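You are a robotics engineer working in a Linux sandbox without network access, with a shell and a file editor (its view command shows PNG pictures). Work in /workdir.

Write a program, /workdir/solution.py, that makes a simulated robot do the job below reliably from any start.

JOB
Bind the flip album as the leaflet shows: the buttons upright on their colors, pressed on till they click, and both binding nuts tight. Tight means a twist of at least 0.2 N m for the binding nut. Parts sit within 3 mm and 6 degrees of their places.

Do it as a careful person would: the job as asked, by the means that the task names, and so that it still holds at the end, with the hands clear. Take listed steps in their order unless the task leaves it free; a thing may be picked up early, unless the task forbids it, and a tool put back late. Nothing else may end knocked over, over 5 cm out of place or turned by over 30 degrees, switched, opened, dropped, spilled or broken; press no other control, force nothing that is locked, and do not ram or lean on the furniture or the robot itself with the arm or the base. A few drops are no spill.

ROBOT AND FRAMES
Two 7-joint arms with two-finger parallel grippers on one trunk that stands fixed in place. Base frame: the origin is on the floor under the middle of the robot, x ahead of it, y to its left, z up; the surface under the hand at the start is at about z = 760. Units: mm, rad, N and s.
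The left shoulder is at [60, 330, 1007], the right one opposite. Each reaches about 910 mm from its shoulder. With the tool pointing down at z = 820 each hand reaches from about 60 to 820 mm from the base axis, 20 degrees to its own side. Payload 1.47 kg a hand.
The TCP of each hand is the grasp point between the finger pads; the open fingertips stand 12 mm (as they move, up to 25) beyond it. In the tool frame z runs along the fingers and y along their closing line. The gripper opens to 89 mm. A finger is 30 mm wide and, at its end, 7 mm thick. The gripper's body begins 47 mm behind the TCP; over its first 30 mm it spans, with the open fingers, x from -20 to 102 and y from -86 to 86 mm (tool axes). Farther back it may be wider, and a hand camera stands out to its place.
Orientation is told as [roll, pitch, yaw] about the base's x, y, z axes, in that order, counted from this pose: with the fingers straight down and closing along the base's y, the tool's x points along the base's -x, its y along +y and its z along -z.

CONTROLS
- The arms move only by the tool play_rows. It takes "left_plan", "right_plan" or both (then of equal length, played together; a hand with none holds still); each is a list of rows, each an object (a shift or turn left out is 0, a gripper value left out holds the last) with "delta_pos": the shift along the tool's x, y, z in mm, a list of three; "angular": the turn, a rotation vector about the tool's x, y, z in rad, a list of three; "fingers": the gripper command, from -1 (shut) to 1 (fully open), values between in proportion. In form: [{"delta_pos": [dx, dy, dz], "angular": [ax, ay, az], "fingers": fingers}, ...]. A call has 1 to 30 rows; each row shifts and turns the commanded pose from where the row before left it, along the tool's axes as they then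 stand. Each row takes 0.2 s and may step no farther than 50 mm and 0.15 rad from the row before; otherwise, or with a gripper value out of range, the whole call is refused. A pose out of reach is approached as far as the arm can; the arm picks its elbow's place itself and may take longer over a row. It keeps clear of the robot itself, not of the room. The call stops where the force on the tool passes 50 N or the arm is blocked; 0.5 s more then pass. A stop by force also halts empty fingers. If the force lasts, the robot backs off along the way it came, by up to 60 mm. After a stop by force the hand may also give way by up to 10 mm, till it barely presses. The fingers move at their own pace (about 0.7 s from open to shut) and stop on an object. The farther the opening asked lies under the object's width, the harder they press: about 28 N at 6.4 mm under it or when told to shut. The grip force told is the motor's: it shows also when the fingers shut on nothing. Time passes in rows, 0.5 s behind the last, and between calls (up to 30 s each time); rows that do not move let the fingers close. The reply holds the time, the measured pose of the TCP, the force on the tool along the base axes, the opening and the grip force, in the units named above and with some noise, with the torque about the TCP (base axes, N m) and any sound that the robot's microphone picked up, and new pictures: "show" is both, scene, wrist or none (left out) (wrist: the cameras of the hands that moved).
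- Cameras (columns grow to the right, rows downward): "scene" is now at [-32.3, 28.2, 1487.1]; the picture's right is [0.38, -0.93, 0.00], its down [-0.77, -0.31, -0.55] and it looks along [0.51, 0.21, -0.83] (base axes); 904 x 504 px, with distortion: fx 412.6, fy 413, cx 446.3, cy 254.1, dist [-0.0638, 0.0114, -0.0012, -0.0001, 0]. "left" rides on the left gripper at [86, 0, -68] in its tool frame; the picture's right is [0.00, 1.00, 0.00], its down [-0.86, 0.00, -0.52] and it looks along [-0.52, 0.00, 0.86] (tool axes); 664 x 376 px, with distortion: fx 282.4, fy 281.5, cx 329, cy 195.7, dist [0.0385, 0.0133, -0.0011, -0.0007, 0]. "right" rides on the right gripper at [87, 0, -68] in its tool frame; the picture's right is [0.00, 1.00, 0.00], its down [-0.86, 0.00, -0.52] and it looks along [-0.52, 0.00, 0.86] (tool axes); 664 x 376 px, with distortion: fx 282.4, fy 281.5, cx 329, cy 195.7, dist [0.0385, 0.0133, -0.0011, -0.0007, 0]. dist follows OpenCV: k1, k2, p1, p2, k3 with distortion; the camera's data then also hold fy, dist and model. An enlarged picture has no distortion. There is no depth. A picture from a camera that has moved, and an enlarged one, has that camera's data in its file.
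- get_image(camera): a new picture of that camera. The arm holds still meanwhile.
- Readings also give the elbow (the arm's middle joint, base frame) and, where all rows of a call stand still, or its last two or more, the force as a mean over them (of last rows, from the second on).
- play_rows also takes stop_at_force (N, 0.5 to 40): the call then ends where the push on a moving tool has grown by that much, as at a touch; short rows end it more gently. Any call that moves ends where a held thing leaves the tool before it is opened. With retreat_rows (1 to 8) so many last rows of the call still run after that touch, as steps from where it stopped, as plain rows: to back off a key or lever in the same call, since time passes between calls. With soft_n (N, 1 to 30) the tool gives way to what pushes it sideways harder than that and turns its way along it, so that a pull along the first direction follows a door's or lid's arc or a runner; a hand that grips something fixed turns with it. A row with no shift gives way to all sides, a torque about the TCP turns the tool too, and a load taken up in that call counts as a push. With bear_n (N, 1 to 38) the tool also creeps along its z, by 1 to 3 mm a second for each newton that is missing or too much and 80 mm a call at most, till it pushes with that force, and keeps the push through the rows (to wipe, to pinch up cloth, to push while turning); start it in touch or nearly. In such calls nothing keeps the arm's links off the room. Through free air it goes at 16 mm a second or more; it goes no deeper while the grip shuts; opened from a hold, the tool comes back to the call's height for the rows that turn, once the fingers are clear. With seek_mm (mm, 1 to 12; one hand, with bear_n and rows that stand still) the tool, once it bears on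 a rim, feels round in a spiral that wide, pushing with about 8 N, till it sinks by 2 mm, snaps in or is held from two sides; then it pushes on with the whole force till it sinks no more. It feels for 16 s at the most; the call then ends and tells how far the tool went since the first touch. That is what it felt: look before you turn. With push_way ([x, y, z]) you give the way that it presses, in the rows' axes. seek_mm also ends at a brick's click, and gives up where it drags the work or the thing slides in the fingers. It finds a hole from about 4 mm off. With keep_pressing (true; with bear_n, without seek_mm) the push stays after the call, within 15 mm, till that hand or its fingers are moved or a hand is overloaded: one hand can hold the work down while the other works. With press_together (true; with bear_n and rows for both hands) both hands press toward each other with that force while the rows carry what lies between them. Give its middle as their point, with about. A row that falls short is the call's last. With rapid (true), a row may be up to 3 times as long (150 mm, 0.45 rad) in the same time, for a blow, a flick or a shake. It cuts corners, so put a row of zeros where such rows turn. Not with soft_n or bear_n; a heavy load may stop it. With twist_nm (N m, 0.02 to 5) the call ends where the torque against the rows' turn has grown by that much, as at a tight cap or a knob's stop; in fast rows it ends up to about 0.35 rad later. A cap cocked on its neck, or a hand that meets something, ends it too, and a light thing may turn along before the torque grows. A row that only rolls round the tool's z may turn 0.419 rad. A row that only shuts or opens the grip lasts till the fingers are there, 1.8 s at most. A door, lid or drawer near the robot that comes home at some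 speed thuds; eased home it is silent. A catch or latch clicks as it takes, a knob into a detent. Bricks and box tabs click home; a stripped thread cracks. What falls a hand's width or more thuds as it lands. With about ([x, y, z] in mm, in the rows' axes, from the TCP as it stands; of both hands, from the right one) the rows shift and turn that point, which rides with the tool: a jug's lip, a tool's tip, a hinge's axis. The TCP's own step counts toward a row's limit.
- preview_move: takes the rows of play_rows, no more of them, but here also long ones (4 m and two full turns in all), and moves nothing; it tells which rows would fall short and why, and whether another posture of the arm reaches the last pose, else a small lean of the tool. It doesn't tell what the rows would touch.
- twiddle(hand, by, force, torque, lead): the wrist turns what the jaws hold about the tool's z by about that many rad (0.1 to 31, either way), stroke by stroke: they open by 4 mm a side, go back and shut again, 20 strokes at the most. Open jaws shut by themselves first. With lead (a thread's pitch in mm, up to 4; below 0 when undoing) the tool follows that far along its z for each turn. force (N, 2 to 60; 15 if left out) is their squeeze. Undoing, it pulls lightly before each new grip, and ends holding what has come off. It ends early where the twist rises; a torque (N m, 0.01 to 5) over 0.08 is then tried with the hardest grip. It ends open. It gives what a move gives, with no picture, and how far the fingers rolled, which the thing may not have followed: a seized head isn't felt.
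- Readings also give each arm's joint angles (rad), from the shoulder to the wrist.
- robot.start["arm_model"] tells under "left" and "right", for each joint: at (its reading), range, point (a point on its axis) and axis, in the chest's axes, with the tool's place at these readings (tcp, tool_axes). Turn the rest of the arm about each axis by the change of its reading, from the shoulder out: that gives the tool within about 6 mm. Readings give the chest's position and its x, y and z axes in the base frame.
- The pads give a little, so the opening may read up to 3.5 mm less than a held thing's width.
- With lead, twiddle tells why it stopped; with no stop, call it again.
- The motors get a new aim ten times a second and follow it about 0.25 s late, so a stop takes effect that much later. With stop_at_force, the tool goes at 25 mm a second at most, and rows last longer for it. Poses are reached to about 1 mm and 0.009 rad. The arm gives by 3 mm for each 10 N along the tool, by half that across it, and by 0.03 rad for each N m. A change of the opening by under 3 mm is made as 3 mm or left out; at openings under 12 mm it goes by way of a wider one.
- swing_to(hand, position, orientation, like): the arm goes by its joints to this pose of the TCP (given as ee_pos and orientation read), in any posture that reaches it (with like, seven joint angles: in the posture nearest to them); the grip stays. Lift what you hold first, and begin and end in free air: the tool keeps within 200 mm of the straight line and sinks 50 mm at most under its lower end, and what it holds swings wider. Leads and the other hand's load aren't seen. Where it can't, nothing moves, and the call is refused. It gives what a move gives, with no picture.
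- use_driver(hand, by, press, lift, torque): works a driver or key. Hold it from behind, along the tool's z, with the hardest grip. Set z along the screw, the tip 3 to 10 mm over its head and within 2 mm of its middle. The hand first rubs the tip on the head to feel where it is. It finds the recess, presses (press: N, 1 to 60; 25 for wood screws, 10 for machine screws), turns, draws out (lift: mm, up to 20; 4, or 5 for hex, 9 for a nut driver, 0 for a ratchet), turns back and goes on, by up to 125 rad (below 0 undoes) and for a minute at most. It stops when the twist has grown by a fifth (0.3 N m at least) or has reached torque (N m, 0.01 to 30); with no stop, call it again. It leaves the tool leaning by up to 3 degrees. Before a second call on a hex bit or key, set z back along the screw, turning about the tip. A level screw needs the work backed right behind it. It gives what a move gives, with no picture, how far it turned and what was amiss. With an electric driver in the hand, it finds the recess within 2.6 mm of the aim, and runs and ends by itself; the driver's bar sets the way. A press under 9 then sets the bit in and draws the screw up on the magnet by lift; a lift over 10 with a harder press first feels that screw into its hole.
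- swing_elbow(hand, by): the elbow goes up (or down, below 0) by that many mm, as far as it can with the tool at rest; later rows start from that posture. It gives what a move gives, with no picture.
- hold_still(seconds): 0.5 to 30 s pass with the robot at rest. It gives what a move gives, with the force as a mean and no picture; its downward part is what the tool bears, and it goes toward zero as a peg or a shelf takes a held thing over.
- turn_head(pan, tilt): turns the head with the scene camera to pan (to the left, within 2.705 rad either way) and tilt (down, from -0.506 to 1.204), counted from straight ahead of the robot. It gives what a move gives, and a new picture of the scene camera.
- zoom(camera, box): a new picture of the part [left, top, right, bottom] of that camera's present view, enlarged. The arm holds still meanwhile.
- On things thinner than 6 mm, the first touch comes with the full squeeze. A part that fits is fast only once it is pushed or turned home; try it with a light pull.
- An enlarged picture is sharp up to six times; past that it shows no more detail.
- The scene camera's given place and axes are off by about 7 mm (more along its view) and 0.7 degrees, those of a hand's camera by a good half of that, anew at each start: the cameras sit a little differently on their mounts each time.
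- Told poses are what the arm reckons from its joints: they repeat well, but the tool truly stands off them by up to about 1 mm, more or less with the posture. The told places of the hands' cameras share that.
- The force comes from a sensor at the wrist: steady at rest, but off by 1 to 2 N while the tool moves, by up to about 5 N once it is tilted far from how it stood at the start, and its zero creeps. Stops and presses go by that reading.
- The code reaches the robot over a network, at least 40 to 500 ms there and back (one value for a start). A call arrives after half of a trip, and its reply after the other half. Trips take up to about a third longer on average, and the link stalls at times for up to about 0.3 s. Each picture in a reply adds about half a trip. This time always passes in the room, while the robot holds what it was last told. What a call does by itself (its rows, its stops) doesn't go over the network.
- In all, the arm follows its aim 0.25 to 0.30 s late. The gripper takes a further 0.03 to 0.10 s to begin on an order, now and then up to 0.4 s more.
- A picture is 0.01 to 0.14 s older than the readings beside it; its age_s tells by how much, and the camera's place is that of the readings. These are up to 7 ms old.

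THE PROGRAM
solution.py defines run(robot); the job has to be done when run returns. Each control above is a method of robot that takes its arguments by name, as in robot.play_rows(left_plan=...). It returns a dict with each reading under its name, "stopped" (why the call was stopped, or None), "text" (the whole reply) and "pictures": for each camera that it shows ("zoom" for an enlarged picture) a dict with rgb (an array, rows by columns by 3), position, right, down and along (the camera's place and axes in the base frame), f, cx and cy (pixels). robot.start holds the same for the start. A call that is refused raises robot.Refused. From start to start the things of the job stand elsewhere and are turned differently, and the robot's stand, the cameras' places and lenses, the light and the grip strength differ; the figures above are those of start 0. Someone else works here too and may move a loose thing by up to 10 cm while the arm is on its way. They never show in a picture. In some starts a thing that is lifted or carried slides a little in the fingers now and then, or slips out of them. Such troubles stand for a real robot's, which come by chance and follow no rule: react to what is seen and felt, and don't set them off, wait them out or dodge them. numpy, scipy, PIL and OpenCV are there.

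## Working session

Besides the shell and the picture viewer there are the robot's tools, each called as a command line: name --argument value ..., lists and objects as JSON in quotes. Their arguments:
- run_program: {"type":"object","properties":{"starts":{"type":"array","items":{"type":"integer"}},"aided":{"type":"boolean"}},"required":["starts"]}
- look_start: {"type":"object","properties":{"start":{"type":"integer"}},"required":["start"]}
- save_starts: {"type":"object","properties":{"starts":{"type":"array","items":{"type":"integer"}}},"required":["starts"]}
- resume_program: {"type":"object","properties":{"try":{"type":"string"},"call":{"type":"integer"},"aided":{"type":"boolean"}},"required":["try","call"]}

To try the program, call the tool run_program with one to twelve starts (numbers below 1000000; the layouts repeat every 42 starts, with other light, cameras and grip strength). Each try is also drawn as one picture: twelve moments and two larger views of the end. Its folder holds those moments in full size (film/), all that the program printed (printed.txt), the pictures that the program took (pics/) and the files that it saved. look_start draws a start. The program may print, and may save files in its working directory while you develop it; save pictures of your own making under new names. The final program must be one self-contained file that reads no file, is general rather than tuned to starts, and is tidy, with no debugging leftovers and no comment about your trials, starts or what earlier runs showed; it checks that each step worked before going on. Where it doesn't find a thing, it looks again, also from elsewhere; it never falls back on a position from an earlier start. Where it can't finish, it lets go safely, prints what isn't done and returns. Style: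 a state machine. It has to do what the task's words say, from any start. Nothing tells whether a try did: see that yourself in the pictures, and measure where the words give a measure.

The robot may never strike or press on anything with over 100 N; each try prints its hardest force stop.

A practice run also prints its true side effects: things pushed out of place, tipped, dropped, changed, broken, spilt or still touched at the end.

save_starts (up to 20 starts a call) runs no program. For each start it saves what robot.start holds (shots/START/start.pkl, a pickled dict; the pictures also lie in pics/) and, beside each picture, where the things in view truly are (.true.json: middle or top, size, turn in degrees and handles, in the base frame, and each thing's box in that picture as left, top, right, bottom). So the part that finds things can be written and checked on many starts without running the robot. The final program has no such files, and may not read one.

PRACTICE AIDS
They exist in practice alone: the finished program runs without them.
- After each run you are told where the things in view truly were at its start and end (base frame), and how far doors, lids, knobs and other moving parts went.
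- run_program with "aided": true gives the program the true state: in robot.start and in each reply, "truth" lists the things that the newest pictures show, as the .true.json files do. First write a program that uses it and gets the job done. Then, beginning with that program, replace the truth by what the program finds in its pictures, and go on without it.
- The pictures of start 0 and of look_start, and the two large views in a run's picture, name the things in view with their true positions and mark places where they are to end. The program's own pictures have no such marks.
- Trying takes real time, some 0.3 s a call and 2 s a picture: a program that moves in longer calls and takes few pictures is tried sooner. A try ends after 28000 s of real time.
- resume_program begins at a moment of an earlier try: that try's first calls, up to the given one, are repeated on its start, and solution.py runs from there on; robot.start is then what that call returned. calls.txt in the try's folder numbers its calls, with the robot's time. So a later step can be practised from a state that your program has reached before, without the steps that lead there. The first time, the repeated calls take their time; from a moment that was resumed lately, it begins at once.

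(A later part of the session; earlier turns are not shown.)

```bash
cd /workdir; cat src/20_view* src/30_parts*
```

```text
# ---------------------------------------------------------------- pictures and edge fitting

def told_camera(picture):
    u, _, v = np.linalg.svd(np.array([picture['right'], picture['down'], picture['along']]).T)
    T = pose(picture['position'])
    T[:3, :3] = u @ v
    return T


class View:
    """A picture, free of distortion, and the pose of the camera that took it."""

    def __init__(self, picture, camera=None):
        self.camera = told_camera(picture) if camera is None else camera
        self.f = picture['f']
        self.centre = np.array([picture['cx'], picture['cy']])
        self.rgb = np.ascontiguousarray(picture['rgb'])
        if picture.get('dist') is not None:
            lens = np.array([[self.f, 0, picture['cx']], [0, self.f, picture['cy']], [0, 0, 1]])
            actual = lens.copy()
            actual[1, 1] = picture.get('fy', self.f)
            self.rgb = cv2.undistort(self.rgb, actual, np.array(picture['dist'], float), None, lens)
        self.size = np.array(self.rgb.shape[1::-1])
        self.tone = toned(self.rgb, 1.0)
        self.hidden = np.zeros(self.rgb.shape[:2], np.uint8)

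    def project(self, points):
        d = (np.asarray(points, float) - self.camera[:3, 3]) @ self.camera[:3, :3]
        return d[..., :2] / np.maximum(d[..., 2:], 1.0) * self.f + self.centre

    def shows(self, uv, border=3):
        inside = np.all((uv >= border) & (uv < self.size - 1 - border), axis=-1)
        u, v = np.moveaxis(np.clip(uv, 0, self.size - 1).astype(int), -1, 0)
        return inside & (self.hidden[v, u] == 0)

    def hide(self, points):
        hull = cv2.convexHull(np.clip(self.project(points), -1e4, 1e4).astype(np.int32))
        cv2.fillConvexPoly(self.hidden, hull, 1)

    def slid(self, T, z):
        """The pose that looks the same as T but lies at height z."""
        ray = T[:3, 3] - self.camera[:3, 3]
        return shifted(T, ray * (z - T[2, 3]) / ray[2])

    def mm_per_pixel(self, point):
        return (point - self.camera[:3, 3]) @ self.camera[:3, 2] / self.f

    def flattened(self, T, half, step):
        """The plane z = 0 of T as seen from above (rows along x, columns along y), and where it shows."""
        xs, ys = (np.arange(-round(h / step), round(h / step) + 1) * step for h in half)
        uv = self.project(moved(T, np.stack(np.broadcast_arrays(xs[:, None], ys[None], 0.0), -1)))
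        shrink = step / self.mm_per_pixel(T[:3, 3])
        source = cv2.GaussianBlur(self.rgb, (0, 0), 0.35 * shrink) if shrink > 1.5 else self.rgb
        flat = cv2.remap(source, uv.astype(np.float32), None, cv2.INTER_LINEAR, borderMode=cv2.BORDER_REPLICATE)
        return flat, self.shows(uv)

    def edges(self, points, tangents, reach):
        """For each model point: the image normal, the offset along it to the best edge, whether the
        point is in sight, and how clear that edge is (0 to 1)."""
        uv = self.project(points)
        along = self.project(points + 0.01 * tangents) - uv
        along /= np.linalg.norm(along, axis=1, keepdims=True) + 1e-12
        normal = along[:, ::-1] * (1, -1)
        steps = np.arange(-reach - 1.5, reach + 1.6, 0.5)
        line = uv[:, None] + steps[None, :, None] * normal[:, None]
        profile = np.mean([cv2.remap(self.tone, (line + k * along[:, None]).astype(np.float32), None,
                                     cv2.INTER_LINEAR, borderMode=cv2.BORDER_REPLICATE)
                           for k in (-3, -1.5, 0, 1.5, 3)], axis=0)
        slope = np.linalg.norm(profile[:, 2:] - profile[:, :-2], axis=2)
        steps, middle = steps[2:-2], slope[:, 1:-1]
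        peak = (middle >= slope[:, :-2]) & (middle >= slope[:, 2:]) & (middle > FAINTEST_EDGE)
        merit = peak * np.sqrt(middle) * np.exp(-(steps / reach) ** 2)
        i, j = np.arange(len(uv)), merit.argmax(1)
        a, b, c = slope[i, j], slope[i, j + 1], slope[i, j + 2]
        offset = steps[j] + np.clip(0.25 * (a - c) / np.minimum(a - 2 * b + c, -1e-6), -0.5, 0.5)
        shown = self.shows(uv)
        return normal, offset, shown, (shown & (merit[i, j] > 0)) * b * b / (b * b + FAIR_EDGE ** 2)


def toned(rgb, blur):
    """Brightness on a scale on which edges in shadow count nearly as much as lit ones."""
    return cv2.GaussianBlur(16 * np.sqrt(rgb.astype(np.float32) + 4), (0, 0), blur)


def refine(views, outline, T, spread, reaches):
    """Fits the pose T of an outline to the edges in the views.

    outline(view, eye) gives points and tangents in the thing's frame; spread tells how far T may be off
    (three shifts, three turns); reaches are the search widths in mm. Returns the pose and the share of
    the outline that lies on edges.
    """
    spread = np.array(spread, float)
    nudges = np.eye(6) * (0.05, 0.05, 0.05, 0.001, 0.001, 0.001)
    x = np.zeros(6)
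    for reach in (*reaches, reaches[-1]):
        now, columns = T @ pose(x[:3], x[3:]), []
        for view in views:
            points, tangents = outline(view, moved(np.linalg.inv(now), view.camera[:3, 3]))
            pixels = max(2.0, reach / view.mm_per_pixel(now[:3, 3]))
            normal, *found = view.edges(moved(now, points), tangents @ now[:3, :3].T, pixels)
            uv = view.project(moved(now, points))
            slopes = [((view.project(moved(T @ pose(*np.split(x + n, 2)), points)) - uv) * normal).sum(1) / n.max()
                      for n in nudges]
            columns.append((np.array(slopes).T, *found))
        J, gap, shown, clear = map(np.concatenate, zip(*columns))
        if clear.sum() < 8:
            return T, 0.0
        step, scale = np.zeros(6), max(0.5, pixels / 4)
        for _ in range(6):
            weight = clear / (scale ** 2 + (gap - J @ step) ** 2)
            step = np.linalg.solve(J.T @ (J * weight[:, None]) + np.diag(spread ** -2),
                                   J.T @ (gap * weight) - x / spread ** 2)
        x += step
    on_edge = np.abs(gap - J @ step) < max(1.0, 0.15 / views[0].mm_per_pixel(T[:3, 3]))
    return T @ pose(x[:3], x[3:]), clear[on_edge].sum() / shown.sum()


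def edge_field(flat, shown):
    """Edge directions (as the cosine and sine of the doubled angle), at about equal weight for all edges."""
    tone = toned(flat, 0.7)
    dx, dy = (cv2.Sobel(tone, cv2.CV_32F, *order, scale=1 / 8) for order in ((0, 1), (1, 0)))
    weight = cv2.erode(shown.astype(np.uint8), np.ones((5, 5))) / ((dx * dx + dy * dy).sum(2) + CLEAR_EDGE ** 2)
    return [cv2.GaussianBlur((c.sum(2) * weight).astype(np.float32), (0, 0), 0.7)
            for c in (dx * dx - dy * dy, 2 * dx * dy)]


def match(field, step, outline, yaws, eye):
    """How well an outline, as it looks from eye, fits at each cell of an edge field, and at which yaw best."""
    best, best_yaw = np.full(field[0].shape, -1, np.float32), np.zeros(field[0].shape, np.float32)
    for yaw in yaws:
        spun = level(0, 0, 0, yaw)
        points, tangents = (a @ spun[:3, :3].T for a in outline(eye @ spun[:3, :3]))
        flat, ahead = ((eye + (p - eye) * eye[2] / (eye[2] - p[:, 2:]))[:, :2]
                       for p in (points, points + 0.01 * tangents))
        angle = 2 * np.arctan2(*(ahead - flat).T[::-1]) + np.pi
        cells = np.round(flat / step).astype(int)
        half = np.abs(cells).max(0)
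        score = 0
        for channel, weights in zip(field, (np.cos(angle), np.sin(angle))):
            kernel = np.zeros(2 * half + 1, np.float32)
            np.add.at(kernel, tuple((cells + half).T), weights / len(points))
            score = score + cv2.filter2D(channel, -1, kernel, borderType=cv2.BORDER_CONSTANT)
        best_yaw[score > best] = yaw
        best = np.maximum(best, score)
    return best, best_yaw


def peaks(score, step, gap, count):
    """The highest places of a map, at least gap mm apart, as (score, x, y, cell) counted from its middle."""
    score, found = score.copy(), []
    for _ in range(count):
        cell = np.unravel_index(score.argmax(), score.shape)
        found.append((float(score[cell]), *((np.array(cell) - np.array(score.shape) // 2) * step), cell))
        cv2.circle(score, (int(cell[1]), int(cell[0])), int(gap / step), -9.0, -1)
    return found


def locate(view, outline, guesses, within, yaws, spread, step=0.6, tries=3):
    """Searches round each guessed pose, in its plane, and fits the best finds. Returns pose and score."""
    finds = []
    for guess in guesses:
        eye = moved(np.linalg.inv(guess), view.camera[:3, 3])
        extent = np.max([np.abs(moved(level(0, 0, 0, yaw), outline(eye)[0])) for yaw in yaws], axis=(0, 1))
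        field = edge_field(*view.flattened(guess, extent[:2] + extent[2] + within + 2, step))
        score, yaw = match(field, step, outline, yaws, eye)
        near = tuple(slice(n // 2 - int(within / step), n // 2 + int(within / step) + 1) for n in score.shape)
        finds += [(value, guess @ level(x, y, 0, yaw[near][cell]))
                  for value, x, y, cell in peaks(score[near], step, 4 * step, max(2, tries // len(guesses)))]
    finds.sort(key=lambda find: -find[0])
    reaches = step * np.array([2.0, 1.4, 0.9, 0.7])
    return max((refine([view], lambda _, eye: outline(eye), T, spread, reaches) for _, T in finds[:tries]),
               key=lambda fit: fit[1])


# ---------------------------------------------------------------- the kinds of parts
# A part's frame lies in the middle of its top face, with x toward the posts once it is in the album.
# Colours are shares of red and green (red, green and blue add up to 3) next to those of the board's wood,
# in dim and in bright light.

# A way to hold a part: the point between the pads, the tool's headings, the part's width there, how far
# the fingertips may go beyond that point, how far the tool may stand off it sideways, a penalty, and how
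# far the tool may be pitched from straight down.
PITCHES = (0, *(sign * pitch for pitch in (0.08, 0.18, 0.3, 0.45, 0.6, 0.75) for sign in (1, -1)))
Hold = namedtuple('Hold', 'centre headings width depths offsets cost pitches', defaults=[PITCHES])
RIGHTING = np.array([0.5, 0.6])  # a part picked up with the tool pitched so far can be given a quarter turn
OVERTURNED = (np.pi / 2, -np.pi / 2, np.pi)
ACROSS = (np.pi / 2, -np.pi / 2)
ALL_ROUND, HALF_ROUND = np.radians(np.arange(0, 360, 15)), np.radians(np.arange(0, 180, 3))
FINE_SWINGS = np.linspace(-0.28, 0.28, 15)


class Kind:
    """Each kind gives its outline(eye) as it stands upright; one that may topple also its shape(eye) from any side."""
    round = False
    period = 2 * np.pi          # the turn after which it looks the same
    seat_turns = (0.0,)         # the turns at which it may go into the album
    leans = ring(0.14, 4)       # how it may lie when it doesn't lie level
    topples = ()                # the tilts at which it lies when it is overturned
    swings = (0, -0.15, 0.15, -0.3, 0.3)  # how it may turn between the fingers
    seat_tilt = 0.2             # how far the tool may lean when it puts it in place
    seat_margin = 0             # the room that the fingers need there,
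    seat_drop = MOST_DROP       # and how far over its place they may let go of it
    leeway = 2.2                # how far off its place's height it may show
    least_score = 0.68
    spread = (2, 2, 3, 0.12, 0.12, 0.1)  # how far a fit may shift and turn it
    riser = holes = np.zeros((0, 3))

    def middle(self, T):
        return moved(T, (0, 0, -self.depth / 2))

    def unlike(self, colour):
        return np.min([np.linalg.norm(colour - shade, axis=-1) for shade in self.shades], axis=0)

    def heights(self, seat):
        """How far over its seat it meets what it goes onto, and how far over it it comes to rest."""
        return POST_HEIGHT + self.depth - seat[2, 3], 0.0

    def yaws(self, within):
        """The turns to try when its yaw is known to within so much."""
        pitch = min(0.2, self.period / 3) if self.round else 0.035
        return np.arange(-min(within, self.period / 2), min(within, self.period / 2), pitch) + pitch / 2


class Sheet(Kind):
    """A page or the front cover."""
    spread, swings = (2, 2, 3, 0.05, 0.05, 0.03), FINE_SWINGS
    holes = lattice([POST_X], [-POST_Y, POST_Y], [0])

    def __init__(self, name, shades, depth, marks, reliefs, holds=()):
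        self.name, self.shades, self.depth = name, shades, depth
        self.edges = joined(box(0, 0, 0, 29, 60), *(arc(*hole, 3.42) for hole in self.holes), marks)
        self.body = np.vstack([block(0, 0, 29, 60, 0, -depth), *reliefs])
        self.riser = block(0, 0, 14, 45, -depth)
        self.holds = [Hold((0, 0, -depth), ACROSS, 58, (3.5, 2), (0, -15, 15, -28, 28), 0),
                      Hold((0, 0, -depth), ACROSS, 58, (-0.3,), (0, -15, 15, -28, 28), MAKESHIFT), *holds]

    def outline(self, eye):
        return self.edges


def page(name, *shades):
    return Sheet(name, shades, 1.8, joined(box(-9, -28, 0, 16, 26), box(-9, -28, 6, 10.6, 20.6, 1.0)),
                 [block(-9, -28, 12, 22, 6), cylinder(-9.5, 27, 17, 6), block(-11, 27, 12, 22, 6)],
                 [Hold((-9, -22, 3), ACROSS, 21.2, (2.5, 1.5), (0,), 1.5)])


class Spacer(Kind):
    name, depth, period, seat_turns = 'spacer', 6.0, np.pi, (0.0, np.pi)
    least_score, spread, swings = 0.75, (2, 2, 3, 0.05, 0.008, 0.03), FINE_SWINGS
    body, holes = block(0, 0, 7, 56, 0, -6), lattice([0], [-POST_Y, POST_Y], [0])
    riser = np.vstack([block(0, s * 30, 22, 4, -6) for s in (-1, 1)])
    holds = [Hold((0, 0, -3), ACROSS, 14, (2.6, 1.6), (0, -8, 8), 0),
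             Hold((0, 0, -3), ACROSS, 14, (2.6, 1.6, 0.6), (0, -16, 16, -30, 30), MAKESHIFT)]

    def outline(self, eye):
        return joined(box(0, 0, 0, 7, 56, 1.0, 1.5, eye, 6.0), *(arc(*hole, 3.45, pitch=0.6) for hole in self.holes))


class Washer(Kind):
    name, round, radius, depth, seat_turns = 'washer', True, 8.5, 3.6, ALL_ROUND
    leans, seat_margin, least_score = ring(0.3, 4), 4, 0.6
    shades = ((0.92, 0.97), (0.8, 0.93))
    body = cylinder(0, 0, 8.5, 0, -3.6)
    riser = np.vstack([cylinder(0, 0, 5.5, -3.6), cylinder(0, 0, 2.5, 4)])
    holds = [Hold((0, 0, -2), ALL_ROUND, 17, (4, 3), (0, -8, 8), 0),
             Hold((0, 0, -2), ALL_ROUND, 17, (1.3,), (0, -8, 8), MAKESHIFT)]

    def yaws(self, within):
        return (0.0,)

    def outline(self, eye):
        return joined(drum(eye, 8.5, -0.74, -3.4), arc(0, 0, -0.74, 8.5, *facing(eye, 0, 0, 8.5)),
                      arc(0, 0, 0, 3.42, pitch=0.6))


class Button(Kind):
    round, radius, depth = True, 11.0, 10.0
    leans, topples = ring(0.5, 4), (np.pi / 2, np.pi)
    seat_tilt, seat_margin, seat_drop, least_score = 0.1, 2, -1, 0.7
    body = cylinder(0, 0, 11, 0, -10)
    holds = [Hold((0, 0, -5), ACROSS, 22, (3, 1.5, 0), (0, -8, 8), 0),
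             Hold((0, 0, -5), ALL_ROUND, 22, (3, 1.5, 0), (0, -8, 8), 0.4),
             Hold((0, 0, -5), ALL_ROUND, 22, (1.5, 0), (-12, 12), MAKESHIFT),
             Hold((0, 0, -5), ALL_ROUND, 22, (-1.3,), (0, -8, 8), MAKESHIFT + 1),
             Hold((0, 0, -5), ALL_ROUND, 22, (3, 1), (0, 4), 2, np.pi / 2 - RIGHTING),
             Hold((0, 0, -5), ALL_ROUND, 22, (1.5, 0.5), (-4, -8), 0, (np.pi - 0.37,)),
             Hold((0, 0, -5), ALL_ROUND, 22, (3, 1.5, 0), (0, -8, 8), MAKESHIFT, OVERTURNED)]
    rims = joined(arc(0, 0, -0.8, 11), arc(0, 0, -9.6, 11), arc(0, 0, -10, 2.6, pitch=0.4))

    def __init__(self, name, shades, peg_y, *icon):
        self.name, self.shades, self.peg_y = name, shades, peg_y
        self.icon = joined(*map(polygon, icon))

    def outline(self, eye):
        return joined(drum(eye, 11, -0.8, -9.6), self.icon)

    def shape(self, eye):
        return unhidden(joined(self.rims, flanks(eye, 0, 0, -0.8, -9.6, 11)), eye, [(10.9, -0.8, -9.6)])

    def heights(self, seat):
        return PEG_HEIGHT, PEG_HEIGHT - 0.7


class Nut(Kind):
    name, round, radius, depth, period, seat_turns = 'nut', True, 12.4, 18.0, 2 * np.pi / NUT_TEETH, ALL_ROUND
    leans, topples = ring(0.25, 4), (0.98, np.pi / 2, np.pi)
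    seat_tilt, seat_drop, leeway, least_score = 0.08, -1, 3.0, 0.66
    shades = ((1.42, 1.2), (1.3, 1.18))
    body = np.vstack([cylinder(0, 0, 12.4, 0, -9), cylinder(0, 0, 6, -9, -18)])
    holds = [Hold((0, 0, -4.5), ALL_ROUND, 24.8, (4, 2), (0, -8, 8), 0),
             Hold((0, 0, -4.5), ALL_ROUND, 24.8, (3, 1), (0, 4), 2, np.pi / 2 - RIGHTING),
             Hold((0, 0, -14.5), ALL_ROUND, 12, (0,), (0,), 0, np.pi - RIGHTING),
             Hold((0, 0, -4.5), ALL_ROUND, 24.8, (3, 1.5), (0, -8, 8), MAKESHIFT, OVERTURNED),
             Hold((0, 0, -14.5), ALL_ROUND, 12, (3,), (0, -8, 8), MAKESHIFT, (np.pi,))]
    crown = joined(knurl(0, 11.57), knurl(-1, 12.58))
    rims = joined(crown, knurl(-8.2, 12.58), knurl(-9, 11.57),
                  *(arc(0, 0, z, radius, pitch=0.7) for z, radius in ((-9, 6), (-18, 6), (-18, 4.05))))

    def outline(self, eye):
        toward, half = facing(eye, 0, 0, 12.58)
        return joined(self.crown, knurl(-8.1, 12.58, toward, half - 0.1))

    def shape(self, eye):
        sides = flanks(eye, 0, 0, -1, -8.2, 12.5), flanks(eye, 0, 0, -9, -18, 6)
        return unhidden(joined(self.rims, *sides), eye, [(11.5, 0, -9), (5.9, -9, -18)])

    def heights(self, seat):
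        entry, _ = super().heights(seat)
        return entry, entry - NUT_ENTRY


BUTTONS = [
    Button('pumpkin button', ((1.6, 0.96), (1.4, 0.95), (1.2, 0.95)), 42,
           '-6.8,3.9 -6.8,1.6 -7.4,0 -6.8,-1.6 -6.8,-3.9 -5.4,-5.7 -3.7,-6.6 -1.9,-6.85 0.9,-6.4 2.3,-5.6 3.5,-4.1 '
           '3.6,-1.7 3.9,-1.1 7,-1.6 7.2,0 4,0.8 3.6,1.7 3.5,4.1 2.3,5.6 0.9,6.4 -1.9,6.85 -3.7,6.6 -5.4,5.7',
           '-0.95,-3.95 -0.95,-1.3 1.7,-2.65', '-0.95,3.95 -0.95,1.3 1.7,2.65'),
    Button('ghost button', ((0.85, 0.7), (0.95, 0.72)), 14,
           '-7.4,5.55 -7.4,-5.55 -1.5,-4.6 -0.2,-6.4 1.1,-6.9 1.7,-6.3 1.15,-4.2 4.4,-3.75 5.8,-3.1 7,-1.6 7.4,0 '
           '7,1.6 5.8,3.1 4.4,3.75 1.15,4.2 1.7,6.3 1.1,6.9 -0.2,6.4 -1.5,4.6'),
    Button('cat button', ((0.9, 1.36), (0.93, 1.27)), -14,
           '-7.4,-3.9 -6.5,-4.1 -5.9,-5.9 -2.7,-6.9 0.7,-5.5 0.5,-4 -2.8,-5 -4.9,-4.4 -5.4,-2.8 -3.6,-3.2 -1.8,-3.1 '
           '-0.3,-2.3 0.8,-1 2.4,-2.3 7.3,-2.2 5.6,0.4 5.6,3.2 7.3,5.8 2.4,5.9 0.9,4.6 -0.3,6 -2.4,6.8 -4.1,6.8 '
           '-6,6.1 -7.4,6.1'),
    Button('bat button', ((1.24, 1.22), (1.07, 1.17), (0.9, 1.1)), -42,
           '-0.25,-8.3 4.1,-4.6 1.3,-2.4 0.9,-1.2 4.2,-1 2.6,0 4.2,1 0.9,1.2 1.3,2.4 4.1,4.6 -0.25,8.3 -0.35,6.25 '
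           '-3.1,5.15 -1.85,3.45 -4.1,2.15 -3.4,0.9 -4.5,0 -3.4,-0.9 -4.1,-2.15 -1.85,-3.45 -3.1,-5.15 -0.35,-6.25')]
BACK_COVER = page('back cover', (1.16, 1.04))
SHEETS = [page('green page', (0.91, 1.37)), page('cream page', (0.9, 0.99)),
          page('purple page', (0.85, 0.68)), page('orange page', (1.63, 0.97), (1.4, 0.95)),
          Sheet('front cover', ((0.83, 0.91),), 2.6,
                joined(*(arc(PEG_X, button.peg_y, 0, FIELD_RADIUS, pitch=1.5) for button in BUTTONS)),
                [cylinder(PEG_X, button.peg_y, 2.5, PEG_HEIGHT) for button in BUTTONS])]
SPACER, WASHER, NUT = Spacer(), Washer(), Nut()

JIG = np.vstack([block(0, s * 65, 35, 4, 0.5) for s in (-1, 1)]
                + [block(r * 32, s * 58, 3, 11, 0.5) for r in (-1, 1) for s in (-1, 1)]
                + [cylinder(POST_X, s * POST_Y, 3, POST_HEIGHT) for s in (-1, 1)])


def board_outline(eye):
    return box(0, 0, 0, *BOARD_HALF, 5.0, 5.0, eye, BOARD_DEPTH)


def tip_outline(eye):
    """A post's tip: its flat top, the shoulder under its cone, and the thread down to its groove."""
    toward, half = facing(eye, 0, 0, 3)
    shoulder = np.arccos(max(-1.0, -0.6 * eye[2] / max(1.0, np.hypot(*eye[:2]))))
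    return joined(arc(0, 0, 0, 2.0, pitch=0.25), arc(0, 0, -1.7, 3, toward, shoulder, 0.6),
                  flanks(eye, 0, 0, -1.7, -THREAD_LENGTH, 2.95), arc(0, 0, -THREAD_LENGTH, 3, toward, half - 0.2, 0.5))


def field_outline(eye):
    """The rim of the coloured field round a peg."""
    return arc(0, 0, 0, FIELD_RADIUS)


Step = namedtuple('Step', 'kind seat')


def leaflet():
    """The steps of the job: each part and its place in the album's frame."""
    z = 0.0
    for sheet in SHEETS:
        yield Step(SPACER, level(POST_X, 0, z + SPACER.depth))
        z += SPACER.depth + sheet.depth
        yield Step(sheet, level(0, 0, z))
    for button in BUTTONS:
        yield Step(button, level(PEG_X, button.peg_y, z + button.depth))
    for kind in (WASHER, NUT):
        z += kind.depth
        for side in (1, -1):
            yield Step(kind, level(POST_X, side * POST_Y, z))


STEPS = list(leaflet())
```

```bash
cd /workdir; cat src/35_bench* src/40_survey*
```

```text
# ---------------------------------------------------------------- what is known of the workplace

class Part:
    def __init__(self, kind, T):
        self.kind, self.pose = kind, T
        self.seen_by = []       # the hands that have just measured it from near by,
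        self.offset = np.zeros(3)  # and how far off this pose it then showed

    @property
    def middle(self):
        return self.kind.middle(self.pose)

    @property
    def body(self):
        return moved(self.pose, self.kind.body)


class Relief:
    """The heights of everything round the board, on a grid of 1 mm."""
    HALF = np.array([300, 640])

    def __init__(self, board, wall, points):
        self.board, self.wall, self.frame = board, wall, np.linalg.inv(levelled(board, 0.0))
        x, y = np.ogrid[-self.HALF[0]:self.HALF[0] + 1, -self.HALF[1]:self.HALF[1] + 1]
        on_board = (np.abs(x) <= BOARD_HALF[0]) & (np.abs(y) <= BOARD_HALF[1])
        z = np.maximum(np.where(on_board, BOARD_Z, TABLE_Z), TABLE_Z + (x - wall) / WALL_SLOPE).astype(np.float32)
        np.maximum.at(z, self.cells(points), points[:, 2])
        self.maps = {0: z}

    def cells(self, points):
        cells = np.clip(np.rint(moved(self.frame, points)[..., :2]).astype(int) + self.HALF, 0, 2 * self.HALF)
        return cells[..., 0], cells[..., 1]

    def heights(self, points, margin=0):
        """The greatest height within margin (whole mm) of each point."""
        if margin not in self.maps:
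            self.maps[margin] = cv2.dilate(self.maps[0], cv2.getStructuringElement(cv2.MORPH_ELLIPSE, (2 * margin + 1,) * 2))
        return self.maps[margin][self.cells(points)]

    def room(self, points, margin=0):
        """How far these points may sink before one touches."""
        return (points[..., 2] - self.heights(points, margin)).min(-1)

    def overreach(self, points):
        """How far these points stand in the wall behind the board."""
        local = moved(self.frame, points)
        return max(0.0, (local[:, 0] - WALL_X - WALL_SLOPE * (local[:, 2] - TABLE_Z)).max())


class Bench:
    def __init__(self, board):
        self.board, self.album = board, levelled(board, ALBUM_Z)
        self.risers, self.loose = [], []
        self.clutter = []       # points on other things that are in the way of the step at hand
        self.wall = WALL_X      # is set back where the step at hand can't be done otherwise
        self.registered = False
        self.done = 0           # steps of the leaflet

    def move(self, by):
        """Moves the board with everything on it."""
        self.board, self.album = by @ self.board, by @ self.album
        for part in {*self.risers, *self.loose}:
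            part.pose = by @ part.pose

    def seat(self, index=None):
        """A step's part in its place; by default that of the step at hand."""
        kind, seat = STEPS[self.done if index is None else index]
        return Part(kind, self.album @ seat)

    def bound(self):
        return [Part(BACK_COVER, self.album), *(self.seat(index) for index in range(self.done))]

    def top_sheet(self):
        return [part for part in self.bound() if isinstance(part.kind, Sheet)][-1]

    def marks(self):
        """Where the album is measured for the step at hand: a button's field, or else the tips of the bare posts."""
        seat = self.seat()
        if seat.kind in BUTTONS:
            return [raised(seat.pose, -seat.kind.depth)]
        sides = (-1,) if self.bound()[-1].kind is NUT else (-1, 1)
        return [self.album @ level(POST_X, side * POST_Y, POST_HEIGHT) for side in sides]

    def wanted(self):
        return Counter(step.kind for step in STEPS[self.done:])

    def update(self, part, sighting):
        """Takes over a closer measurement of a loose part; the riser that it lies on goes with it."""
        T, z = sighting.part.pose, RISER_Z + part.kind.depth
        if part in self.risers and tilt_of(T) < 0.12 and abs(T[2, 3] - z) < 4:
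            part.pose = sighting.view.slid(levelled(T), z)
        else:
            self.risers = [Part(riser.kind, riser.pose) if riser is part else riser for riser in self.risers]
            part.pose = settled(sighting, self.relief(without=[part]), 4).pose
        offset = T[:3, 3] - part.pose[:3, 3]
        part.offset = offset * min(0.8, 1.5 / max(abs(offset[2]), 0.1))

    def relief(self, without=(), plus=()):
        parts = [part for part in (*self.bound(), *self.loose, *plus) if part not in without]
        risers = [moved(part.pose, part.kind.riser) for part in self.risers]
        return Relief(self.board, self.wall,
                      np.vstack([moved(self.album, JIG), *(part.body for part in parts), *risers, *self.clutter]))


# ---------------------------------------------------------------- finding the board and the parts

Sighting = namedtuple('Sighting', 'score part view')
Hint = namedtuple('Hint', 'value kind pose chart')
BOARD_SPREAD = (10, 10, 10, 0.012, 0.012, 0.02)


def find_board(view):
    """The board's pose in a wide picture, or None."""
    middle = view.slid(view.camera @ level(0, 0, 1), BOARD_Z)
    T, score = locate(view, board_outline, [level(*middle[:3, 3])], 400, np.radians(np.arange(-20, 21)),
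                      BOARD_SPREAD, step=5.0)
    return T if score > 0.75 else None


def fit_board(views, board):
    """Fits the board's rim against the dark table."""
    tones = [view.tone for view in views]
    for view in views:
        view.tone = toned(np.minimum(view.rgb, 0.25 * np.percentile(view.rgb, 85, axis=(0, 1))), 1.0)
    board, _ = refine(views, lambda _, eye: board_outline(eye), board, BOARD_SPREAD, (25, 20, 14, 10, 6, 4, 2))
    for view, tone in zip(views, tones):
        view.tone = tone
    return refine(views, lambda _, eye: board_outline(eye), board, BOARD_SPREAD, (1.5, 1.0))[0]


def sighted(view, part, score):
    """A fit counts for less if little of the part is in sight."""
    return Sighting(score * min(1.0, view.shows(view.project(part.body[::7])).mean() / 0.7), part, view)


def measure(view, part, within, yaws, guesses=None):
    """Fits a part within so many mm of its pose and near one of these turns, and also from the other guessed
    poses. By default those are the leans at which it may lie, tried only if it doesn't fit well."""
    kind, T = part.kind, part.pose
    step = max(0.5 if kind.round else 0.8, 1.3 * view.mm_per_pixel(T[:3, 3]))
    fit = locate(view, kind.outline, [T], within, yaws, kind.spread, step)
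    if not kind.round and tilt_of(T) < 0.02:
        flat = locate(view, kind.outline, [T], within, yaws, (2, 2, 0.4, 0.003, 0.003, 0.03), step)
        flat = refine([view], lambda _, eye: kind.outline(eye), flat[0], kind.spread, (0.5 * step,))
        fit = flat if flat[1] > fit[1] - 0.02 else fit
    if guesses is None and fit[1] < kind.least_score + 0.1:
        guesses = [pose(part.middle, lean) @ level(0, 0, kind.depth / 2, yaw_of(T)) for lean in ((0, 0, 0), *kind.leans)]
    if guesses:
        other = locate(view, kind.outline, guesses, within, yaws, kind.spread, step, tries=6)
        fit = other if other[1] > fit[1] + 0.03 else fit
    return sighted(view, Part(kind, fit[0]), fit[1])


def measure_overturned(view, part, within):
    """Fits a nut or a button that lies on its side or upside down, within so many mm of this part's place."""
    kind, ground, fits = part.kind, part.body[:, 2].min(), []
    for tilt, yaws in product(kind.topples, np.split(span(0.1, 2 * np.pi - 0.1, 0.2), 4)):
        lying = pose(turn=(0, tilt, 0)) @ level(0, 0, kind.depth / 2)

        def outline(eye):
            points, tangents = kind.shape(moved(np.linalg.inv(lying), eye))
            return moved(lying, points), tangents @ lying[:3, :3].T

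        guess = view.slid(level(*part.middle), ground - moved(lying, kind.body)[:, 2].min())
        T, score = locate(view, outline, [guess], within, yaws, (2, 2, 2, 0.03, 0.03, 0.1),
                          max(0.5, 1.3 * view.mm_per_pixel(part.middle)), tries=2)
        rests = abs(T[2, 3] - guess[2, 3]) < 8 and tilt_of(T) < 0.3
        fits.append(sighted(view, Part(kind, T @ lying), score * rests))
    return max(fits, key=lambda fit: evidence(fit, kind.shape))


def evidence(sighting, outline):
    """How much speaks for a fit: the points of its outline that lie on edges, less those that don't."""
    eye = moved(np.linalg.inv(sighting.part.pose), sighting.view.camera[:3, 3])
    return (2 * sighting.score - 1) * len(outline(eye)[0])


def measure_loose(view, part, within):
    """Fits a loose part within so many mm of its place; a round one may have any turn, or be overturned."""
    kind = part.kind
    if tilt_of(part.pose) > MOST_TOOL_TILT:
        part = Part(kind, raised(view.slid(level(*part.middle), part.body[:, 2].min() + kind.depth / 2), kind.depth / 2))
    upright = measure(view, part, within, kind.yaws(np.pi if kind.round else 0.12))
    if not kind.topples:
        return upright
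    overturned = measure_overturned(view, part, within + 6)
    return overturned if evidence(overturned, kind.shape) > evidence(upright, kind.outline) else upright


def measure_load(hand):
    """The pose of the part in a hand, which may have slid or turned between the fingers; None if it doesn't show."""
    part, tool = hand.carried, hand.pose
    kind, pads = part.kind, moved(tool, (0, 0, fingertip(hand.opening) - 3))
    slips = [pose(pads + sink * tool[:3, 2], angle * tool[:3, 1]) @ pose(-pads) @ part.pose
             for sink, angle in product((-1.5, 0, 1.5, 3, 4.5), kind.swings)]
    score, seen, _ = measure(hand.view(part.body, 8), part, 7, kind.yaws(np.pi if kind.round else 0.05), slips)
    T = seen.pose
    if len(kind.holes):
        views = [hand.view(moved(T, [hole]), 8) for hole in kind.holes]
        T, score = refine(views, lambda _, eye: kind.outline(eye), T, (1, 1, 1, 0.01, 0.004, 0.01), (1.2, 0.8, 0.5, 0.3))
    return T if score >= kind.least_score - 0.15 else None


def find_mark(hand, outline, T, within, depth=0.01):
    """Where a mark of the album shows in a close picture: within so many mm of T, and about depth off its plane."""
    view = hand.view(moved(T, outline(np.zeros(3))[0]), within)
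    found, score = locate(view, outline, [T], within, (0.0,), (2, 2, depth, 0.001, 0.001, 0.001), step=0.3, tries=6)
    if score < 0.6:
        raise Setback('the album does not show clearly')
    return found[:3, 3]


def find_album(hand, bench, within):
    """The album's pose, from its marks."""
    album, marks = bench.album, bench.marks()
    if bench.seat().kind in BUTTONS:
        found = [find_mark(hand, field_outline, marks[0], min(within, 10), 0.5)]
    else:
        found = [find_mark(hand, tip_outline, mark, within) for mark in marks]
    places = moved(np.linalg.inv(album), [mark[:3, 3] for mark in marks])
    if len(found) == 2:
        eye, across = (hand.pose @ hand.mount)[:3, 3], found[1] - found[0]
        found = eye + (found - eye) * 2 * POST_Y / np.linalg.norm(across)
        album = level(0, 0, 0, np.arctan2(-across[0], across[1]))
    album = shifted(album, (found - moved(album, places)).mean(0))
    if abs(album[2, 3] - ALBUM_Z) > 4:
        raise Setback('the album does not sit in its jig')
    return album


def find_clutter(view, bench, part):
    """Points on what lies round a part on the dark table, beside or behind the board."""
    frame, half, eye = level(*part.pose[:2, 3], CLUTTER_Z), 45, view.camera[:3, 3]
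    flat, shown = view.flattened(frame, (half, half), 1.0)
    places = moved(frame, np.dstack([*np.indices(shown.shape) - half, np.zeros(shown.shape)]))
    rays = places[:, :, None] + (eye - places)[:, :, None] * span(-10, 20, 2)[:, None] / (eye[2] - CLUTTER_Z)
    bare = shown & (bench.relief().room(rays, 2) > 0) & (moved(np.linalg.inv(bench.board), places)[..., 0] > -BOARD_HALF[0])
    lit = bare & (flat.mean(2) > 0.27 * np.percentile(view.rgb.mean(2), 92))
    return places[cv2.morphologyEx(lit.astype(np.uint8), cv2.MORPH_OPEN, np.ones((3, 3))) > 0]


def settled(sighting, relief, within):
    """The part slid along the line of sight till it rests on something, if that is within so many mm."""
    _, part, view = sighting
    T = part.pose
    if tilt_of(T) < 0.05:
        T = levelled(T)
    shifts = sorted(np.arange(-within, within + 0.1, 0.25), key=abs)
    body = part.kind.body[::7] * (0.9, 0.9, 1)
    for U in (view.slid(T, T[2, 3] + shift) for shift in shifts):
        if abs(relief.room(moved(U, body))) <= 0.15:
            return Part(part.kind, U)
    return Part(part.kind, T)


class Chart:
    """What one view shows of a stretch of the workplace, seen from above in the plane of the parts' tops."""
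    STEP = 1.25

    def __init__(self, view, relief, middle, half):
        self.view, self.relief = view, relief
        self.frame = relief.board @ level(*middle, 11)
        self.eye = moved(np.linalg.inv(self.frame), view.camera[:3, 3])
        flat, self.shown = view.flattened(self.frame, half, self.STEP)
        self.field = edge_field(flat, self.shown)
        bare, shown = view.flattened(relief.board, np.array(BOARD_HALF) - 5, 4.0)
        self.wood = np.median(bare[shown] if shown.any() else flat.reshape(-1, 3), axis=0) + 4
        self.colour, self.light = self.coloured(flat)
        cells = np.moveaxis(np.indices(self.shown.shape), 0, -1) - np.array(self.shown.shape) // 2
        self.places = moved(self.frame, np.dstack([cells * self.STEP, np.zeros(self.shown.shape)]))
        self.open = self.shown & (middle[0] + cells[..., 0] * self.STEP < relief.wall)

    def coloured(self, rgb):
        share = (rgb + 4.0) / self.wood
        return share[..., :2] / share.mean(-1, keepdims=True), share.mean(-1)

    @staticmethod
    def alike(kind, colour, light):
        return np.exp(-(kind.unlike(colour) / 0.13) ** 2) * (light > 0.12)

    def cover(self, part):
        """Leaves what this part hides out of the search for colours."""
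        hull = cv2.convexHull(self.view.project(part.body[::7]).astype(np.int32))
        mask = cv2.fillConvexPoly(np.zeros_like(self.view.hidden), hull, 1)
        self.open &= cv2.remap(mask, self.view.project(self.places).astype(np.float32), None, cv2.INTER_NEAREST) == 0

    def matches(self, outline, yaws, count, gap, bonus=0.0):
        score, yaw = match(self.field, self.STEP, outline, yaws, self.eye)
        return [(value, self.frame @ level(x, y, 0, yaw[cell]))
                for value, x, y, cell in peaks((score + bonus) * self.open, self.STEP, gap, count) if value > 0.25]

    def sheet_hints(self):
        for value, T in self.matches(lambda _: box(0, 0, 0, 29, 60), HALF_ROUND, 5, 40):
            bands = [self.view.flattened(T @ level(s * POST_X, 0, 0), (6, 30), 2.0)[0] for s in (-1, 1)]
            colours = [self.coloured(np.median(band, axis=(0, 1)))[0] for band in bands]
            for kind in {min([BACK_COVER, *SHEETS], key=lambda kind: kind.unlike(colour)) for colour in colours}:
                yield Hint(value - min(map(kind.unlike, colours)), kind, T, self)

    def hints(self, kind):
        if kind is SPACER:
            for value, T in self.matches(SPACER.outline, HALF_ROUND, 8, 12):
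                strip = self.view.flattened(T, (3, 50), 2.0)[0]
                if self.coloured(np.percentile(strip, 75, axis=(0, 1)))[1] < 0.6:
                    yield Hint(value, kind, T, self)
            return
        alike = self.alike(kind, self.colour, self.light) * self.open
        disc = cv2.getStructuringElement(cv2.MORPH_ELLIPSE, (2 * round(kind.radius / self.STEP) + 1,) * 2)
        share = cv2.filter2D(alike.astype(np.float32), -1, disc / disc.sum())
        rim = lambda eye: drum(eye, kind.radius, 0, -min(kind.depth, 9))
        for value, T in self.matches(rim, (0.0,), 4, 22, 0.6 * share):
            if value > 0.6:
                yield Hint(value, kind, T, self)

    def fitted(self, kind, T):
        """Fits a part whose top shows at T; it is taken to lie on what the line of sight meets first."""
        for z in np.arange(ALBUM_Z + POST_HEIGHT, TABLE_Z, -1.0):
            top = self.view.slid(T, z + kind.depth)
            if np.median(self.relief.heights(moved(top, ring(4, 6)))) >= z:
                break
        if kind.round:
            upright = measure(self.view, Part(kind, top), 7, kind.yaws(np.pi))
            return self.overturned(Part(kind, top)) if kind.topples and upright.score < kind.least_score else upright
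        flips = np.arange(0, kind.period, np.pi)
        return measure(self.view, Part(kind, top), 4, np.add.outer(flips, kind.yaws(0.05)).ravel())

    def overturned(self, part):
        """Fits an overturned part. From afar much else looks like that, so its colour has to agree, and it is never sure."""
        score, part, view = measure_overturned(self.view, part, 13)
        uv = np.clip(view.project(part.body[::5]), 0, view.size - 1).astype(int)
        alike = self.alike(part.kind, *self.coloured(view.rgb[uv[:, 1], uv[:, 0]])).mean() > 0.4
        return Sighting(min(score, part.kind.least_score) * alike, part, view)


def same_place(a, b):
    """Whether two parts lie so that they can only be one and the same thing."""
    return (a.kind.round == b.kind.round and isinstance(a.kind, Sheet) == isinstance(b.kind, Sheet)
            and np.linalg.norm(a.middle[:2] - b.middle[:2]) < (14 if a.kind.round else 10)
            and abs(a.middle[2] - b.middle[2]) < 20)


def confirmed(hints, wanted, known):
    """Follows up the hints, best first, till the wanted parts are found for sure. Known parts are passed by."""
    fits, kept = [], []
    for hint in sorted(hints, key=lambda hint: -hint.value):
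        kind = hint.kind
        sure = [s for s in kept if s.part.kind is kind and s.score >= kind.least_score + 0.1]
        tried = [other for other, _ in fits if other.kind is kind]
        if len(sure) >= wanted[kind] or len(tried) >= wanted[kind] + 5 or any(apart(hint.pose, o.pose) < 8 for o in tried):
            continue
        fits.append((hint, hint.chart.fitted(kind, hint.pose)))
        kept = []
        for _, sighting in sorted(fits, key=lambda fit: fit[0].kind.least_score - fit[1].score - 0.4 * fit[0].value):
            part, others = sighting.part, [s.part for s in kept]
            if (sighting.score >= part.kind.least_score and sum(o.kind is part.kind for o in others) < wanted[part.kind]
                    and not any(same_place(part, other) for other in others + known)):
                kept.append(sighting)
    return kept


def sightings(charts, wanted, known):
    """The wanted parts (so many of each kind) that the charts show, apart from the known ones."""
    hints = [hint for chart in charts if set(wanted) & set(SHEETS) for hint in chart.sheet_hints()]
    hints += [hint for chart in charts if SPACER in wanted for hint in chart.hints(SPACER)]
    found = confirmed(hints, wanted, known)
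    for chart, part in product(charts, known + [sighting.part for sighting in found]):
        if part.kind is not SHEETS[-1]:
            chart.cover(part)
    return found + confirmed([hint for chart, kind in product(charts, wanted) if kind.round
                              for hint in chart.hints(kind)], wanted, known)
```

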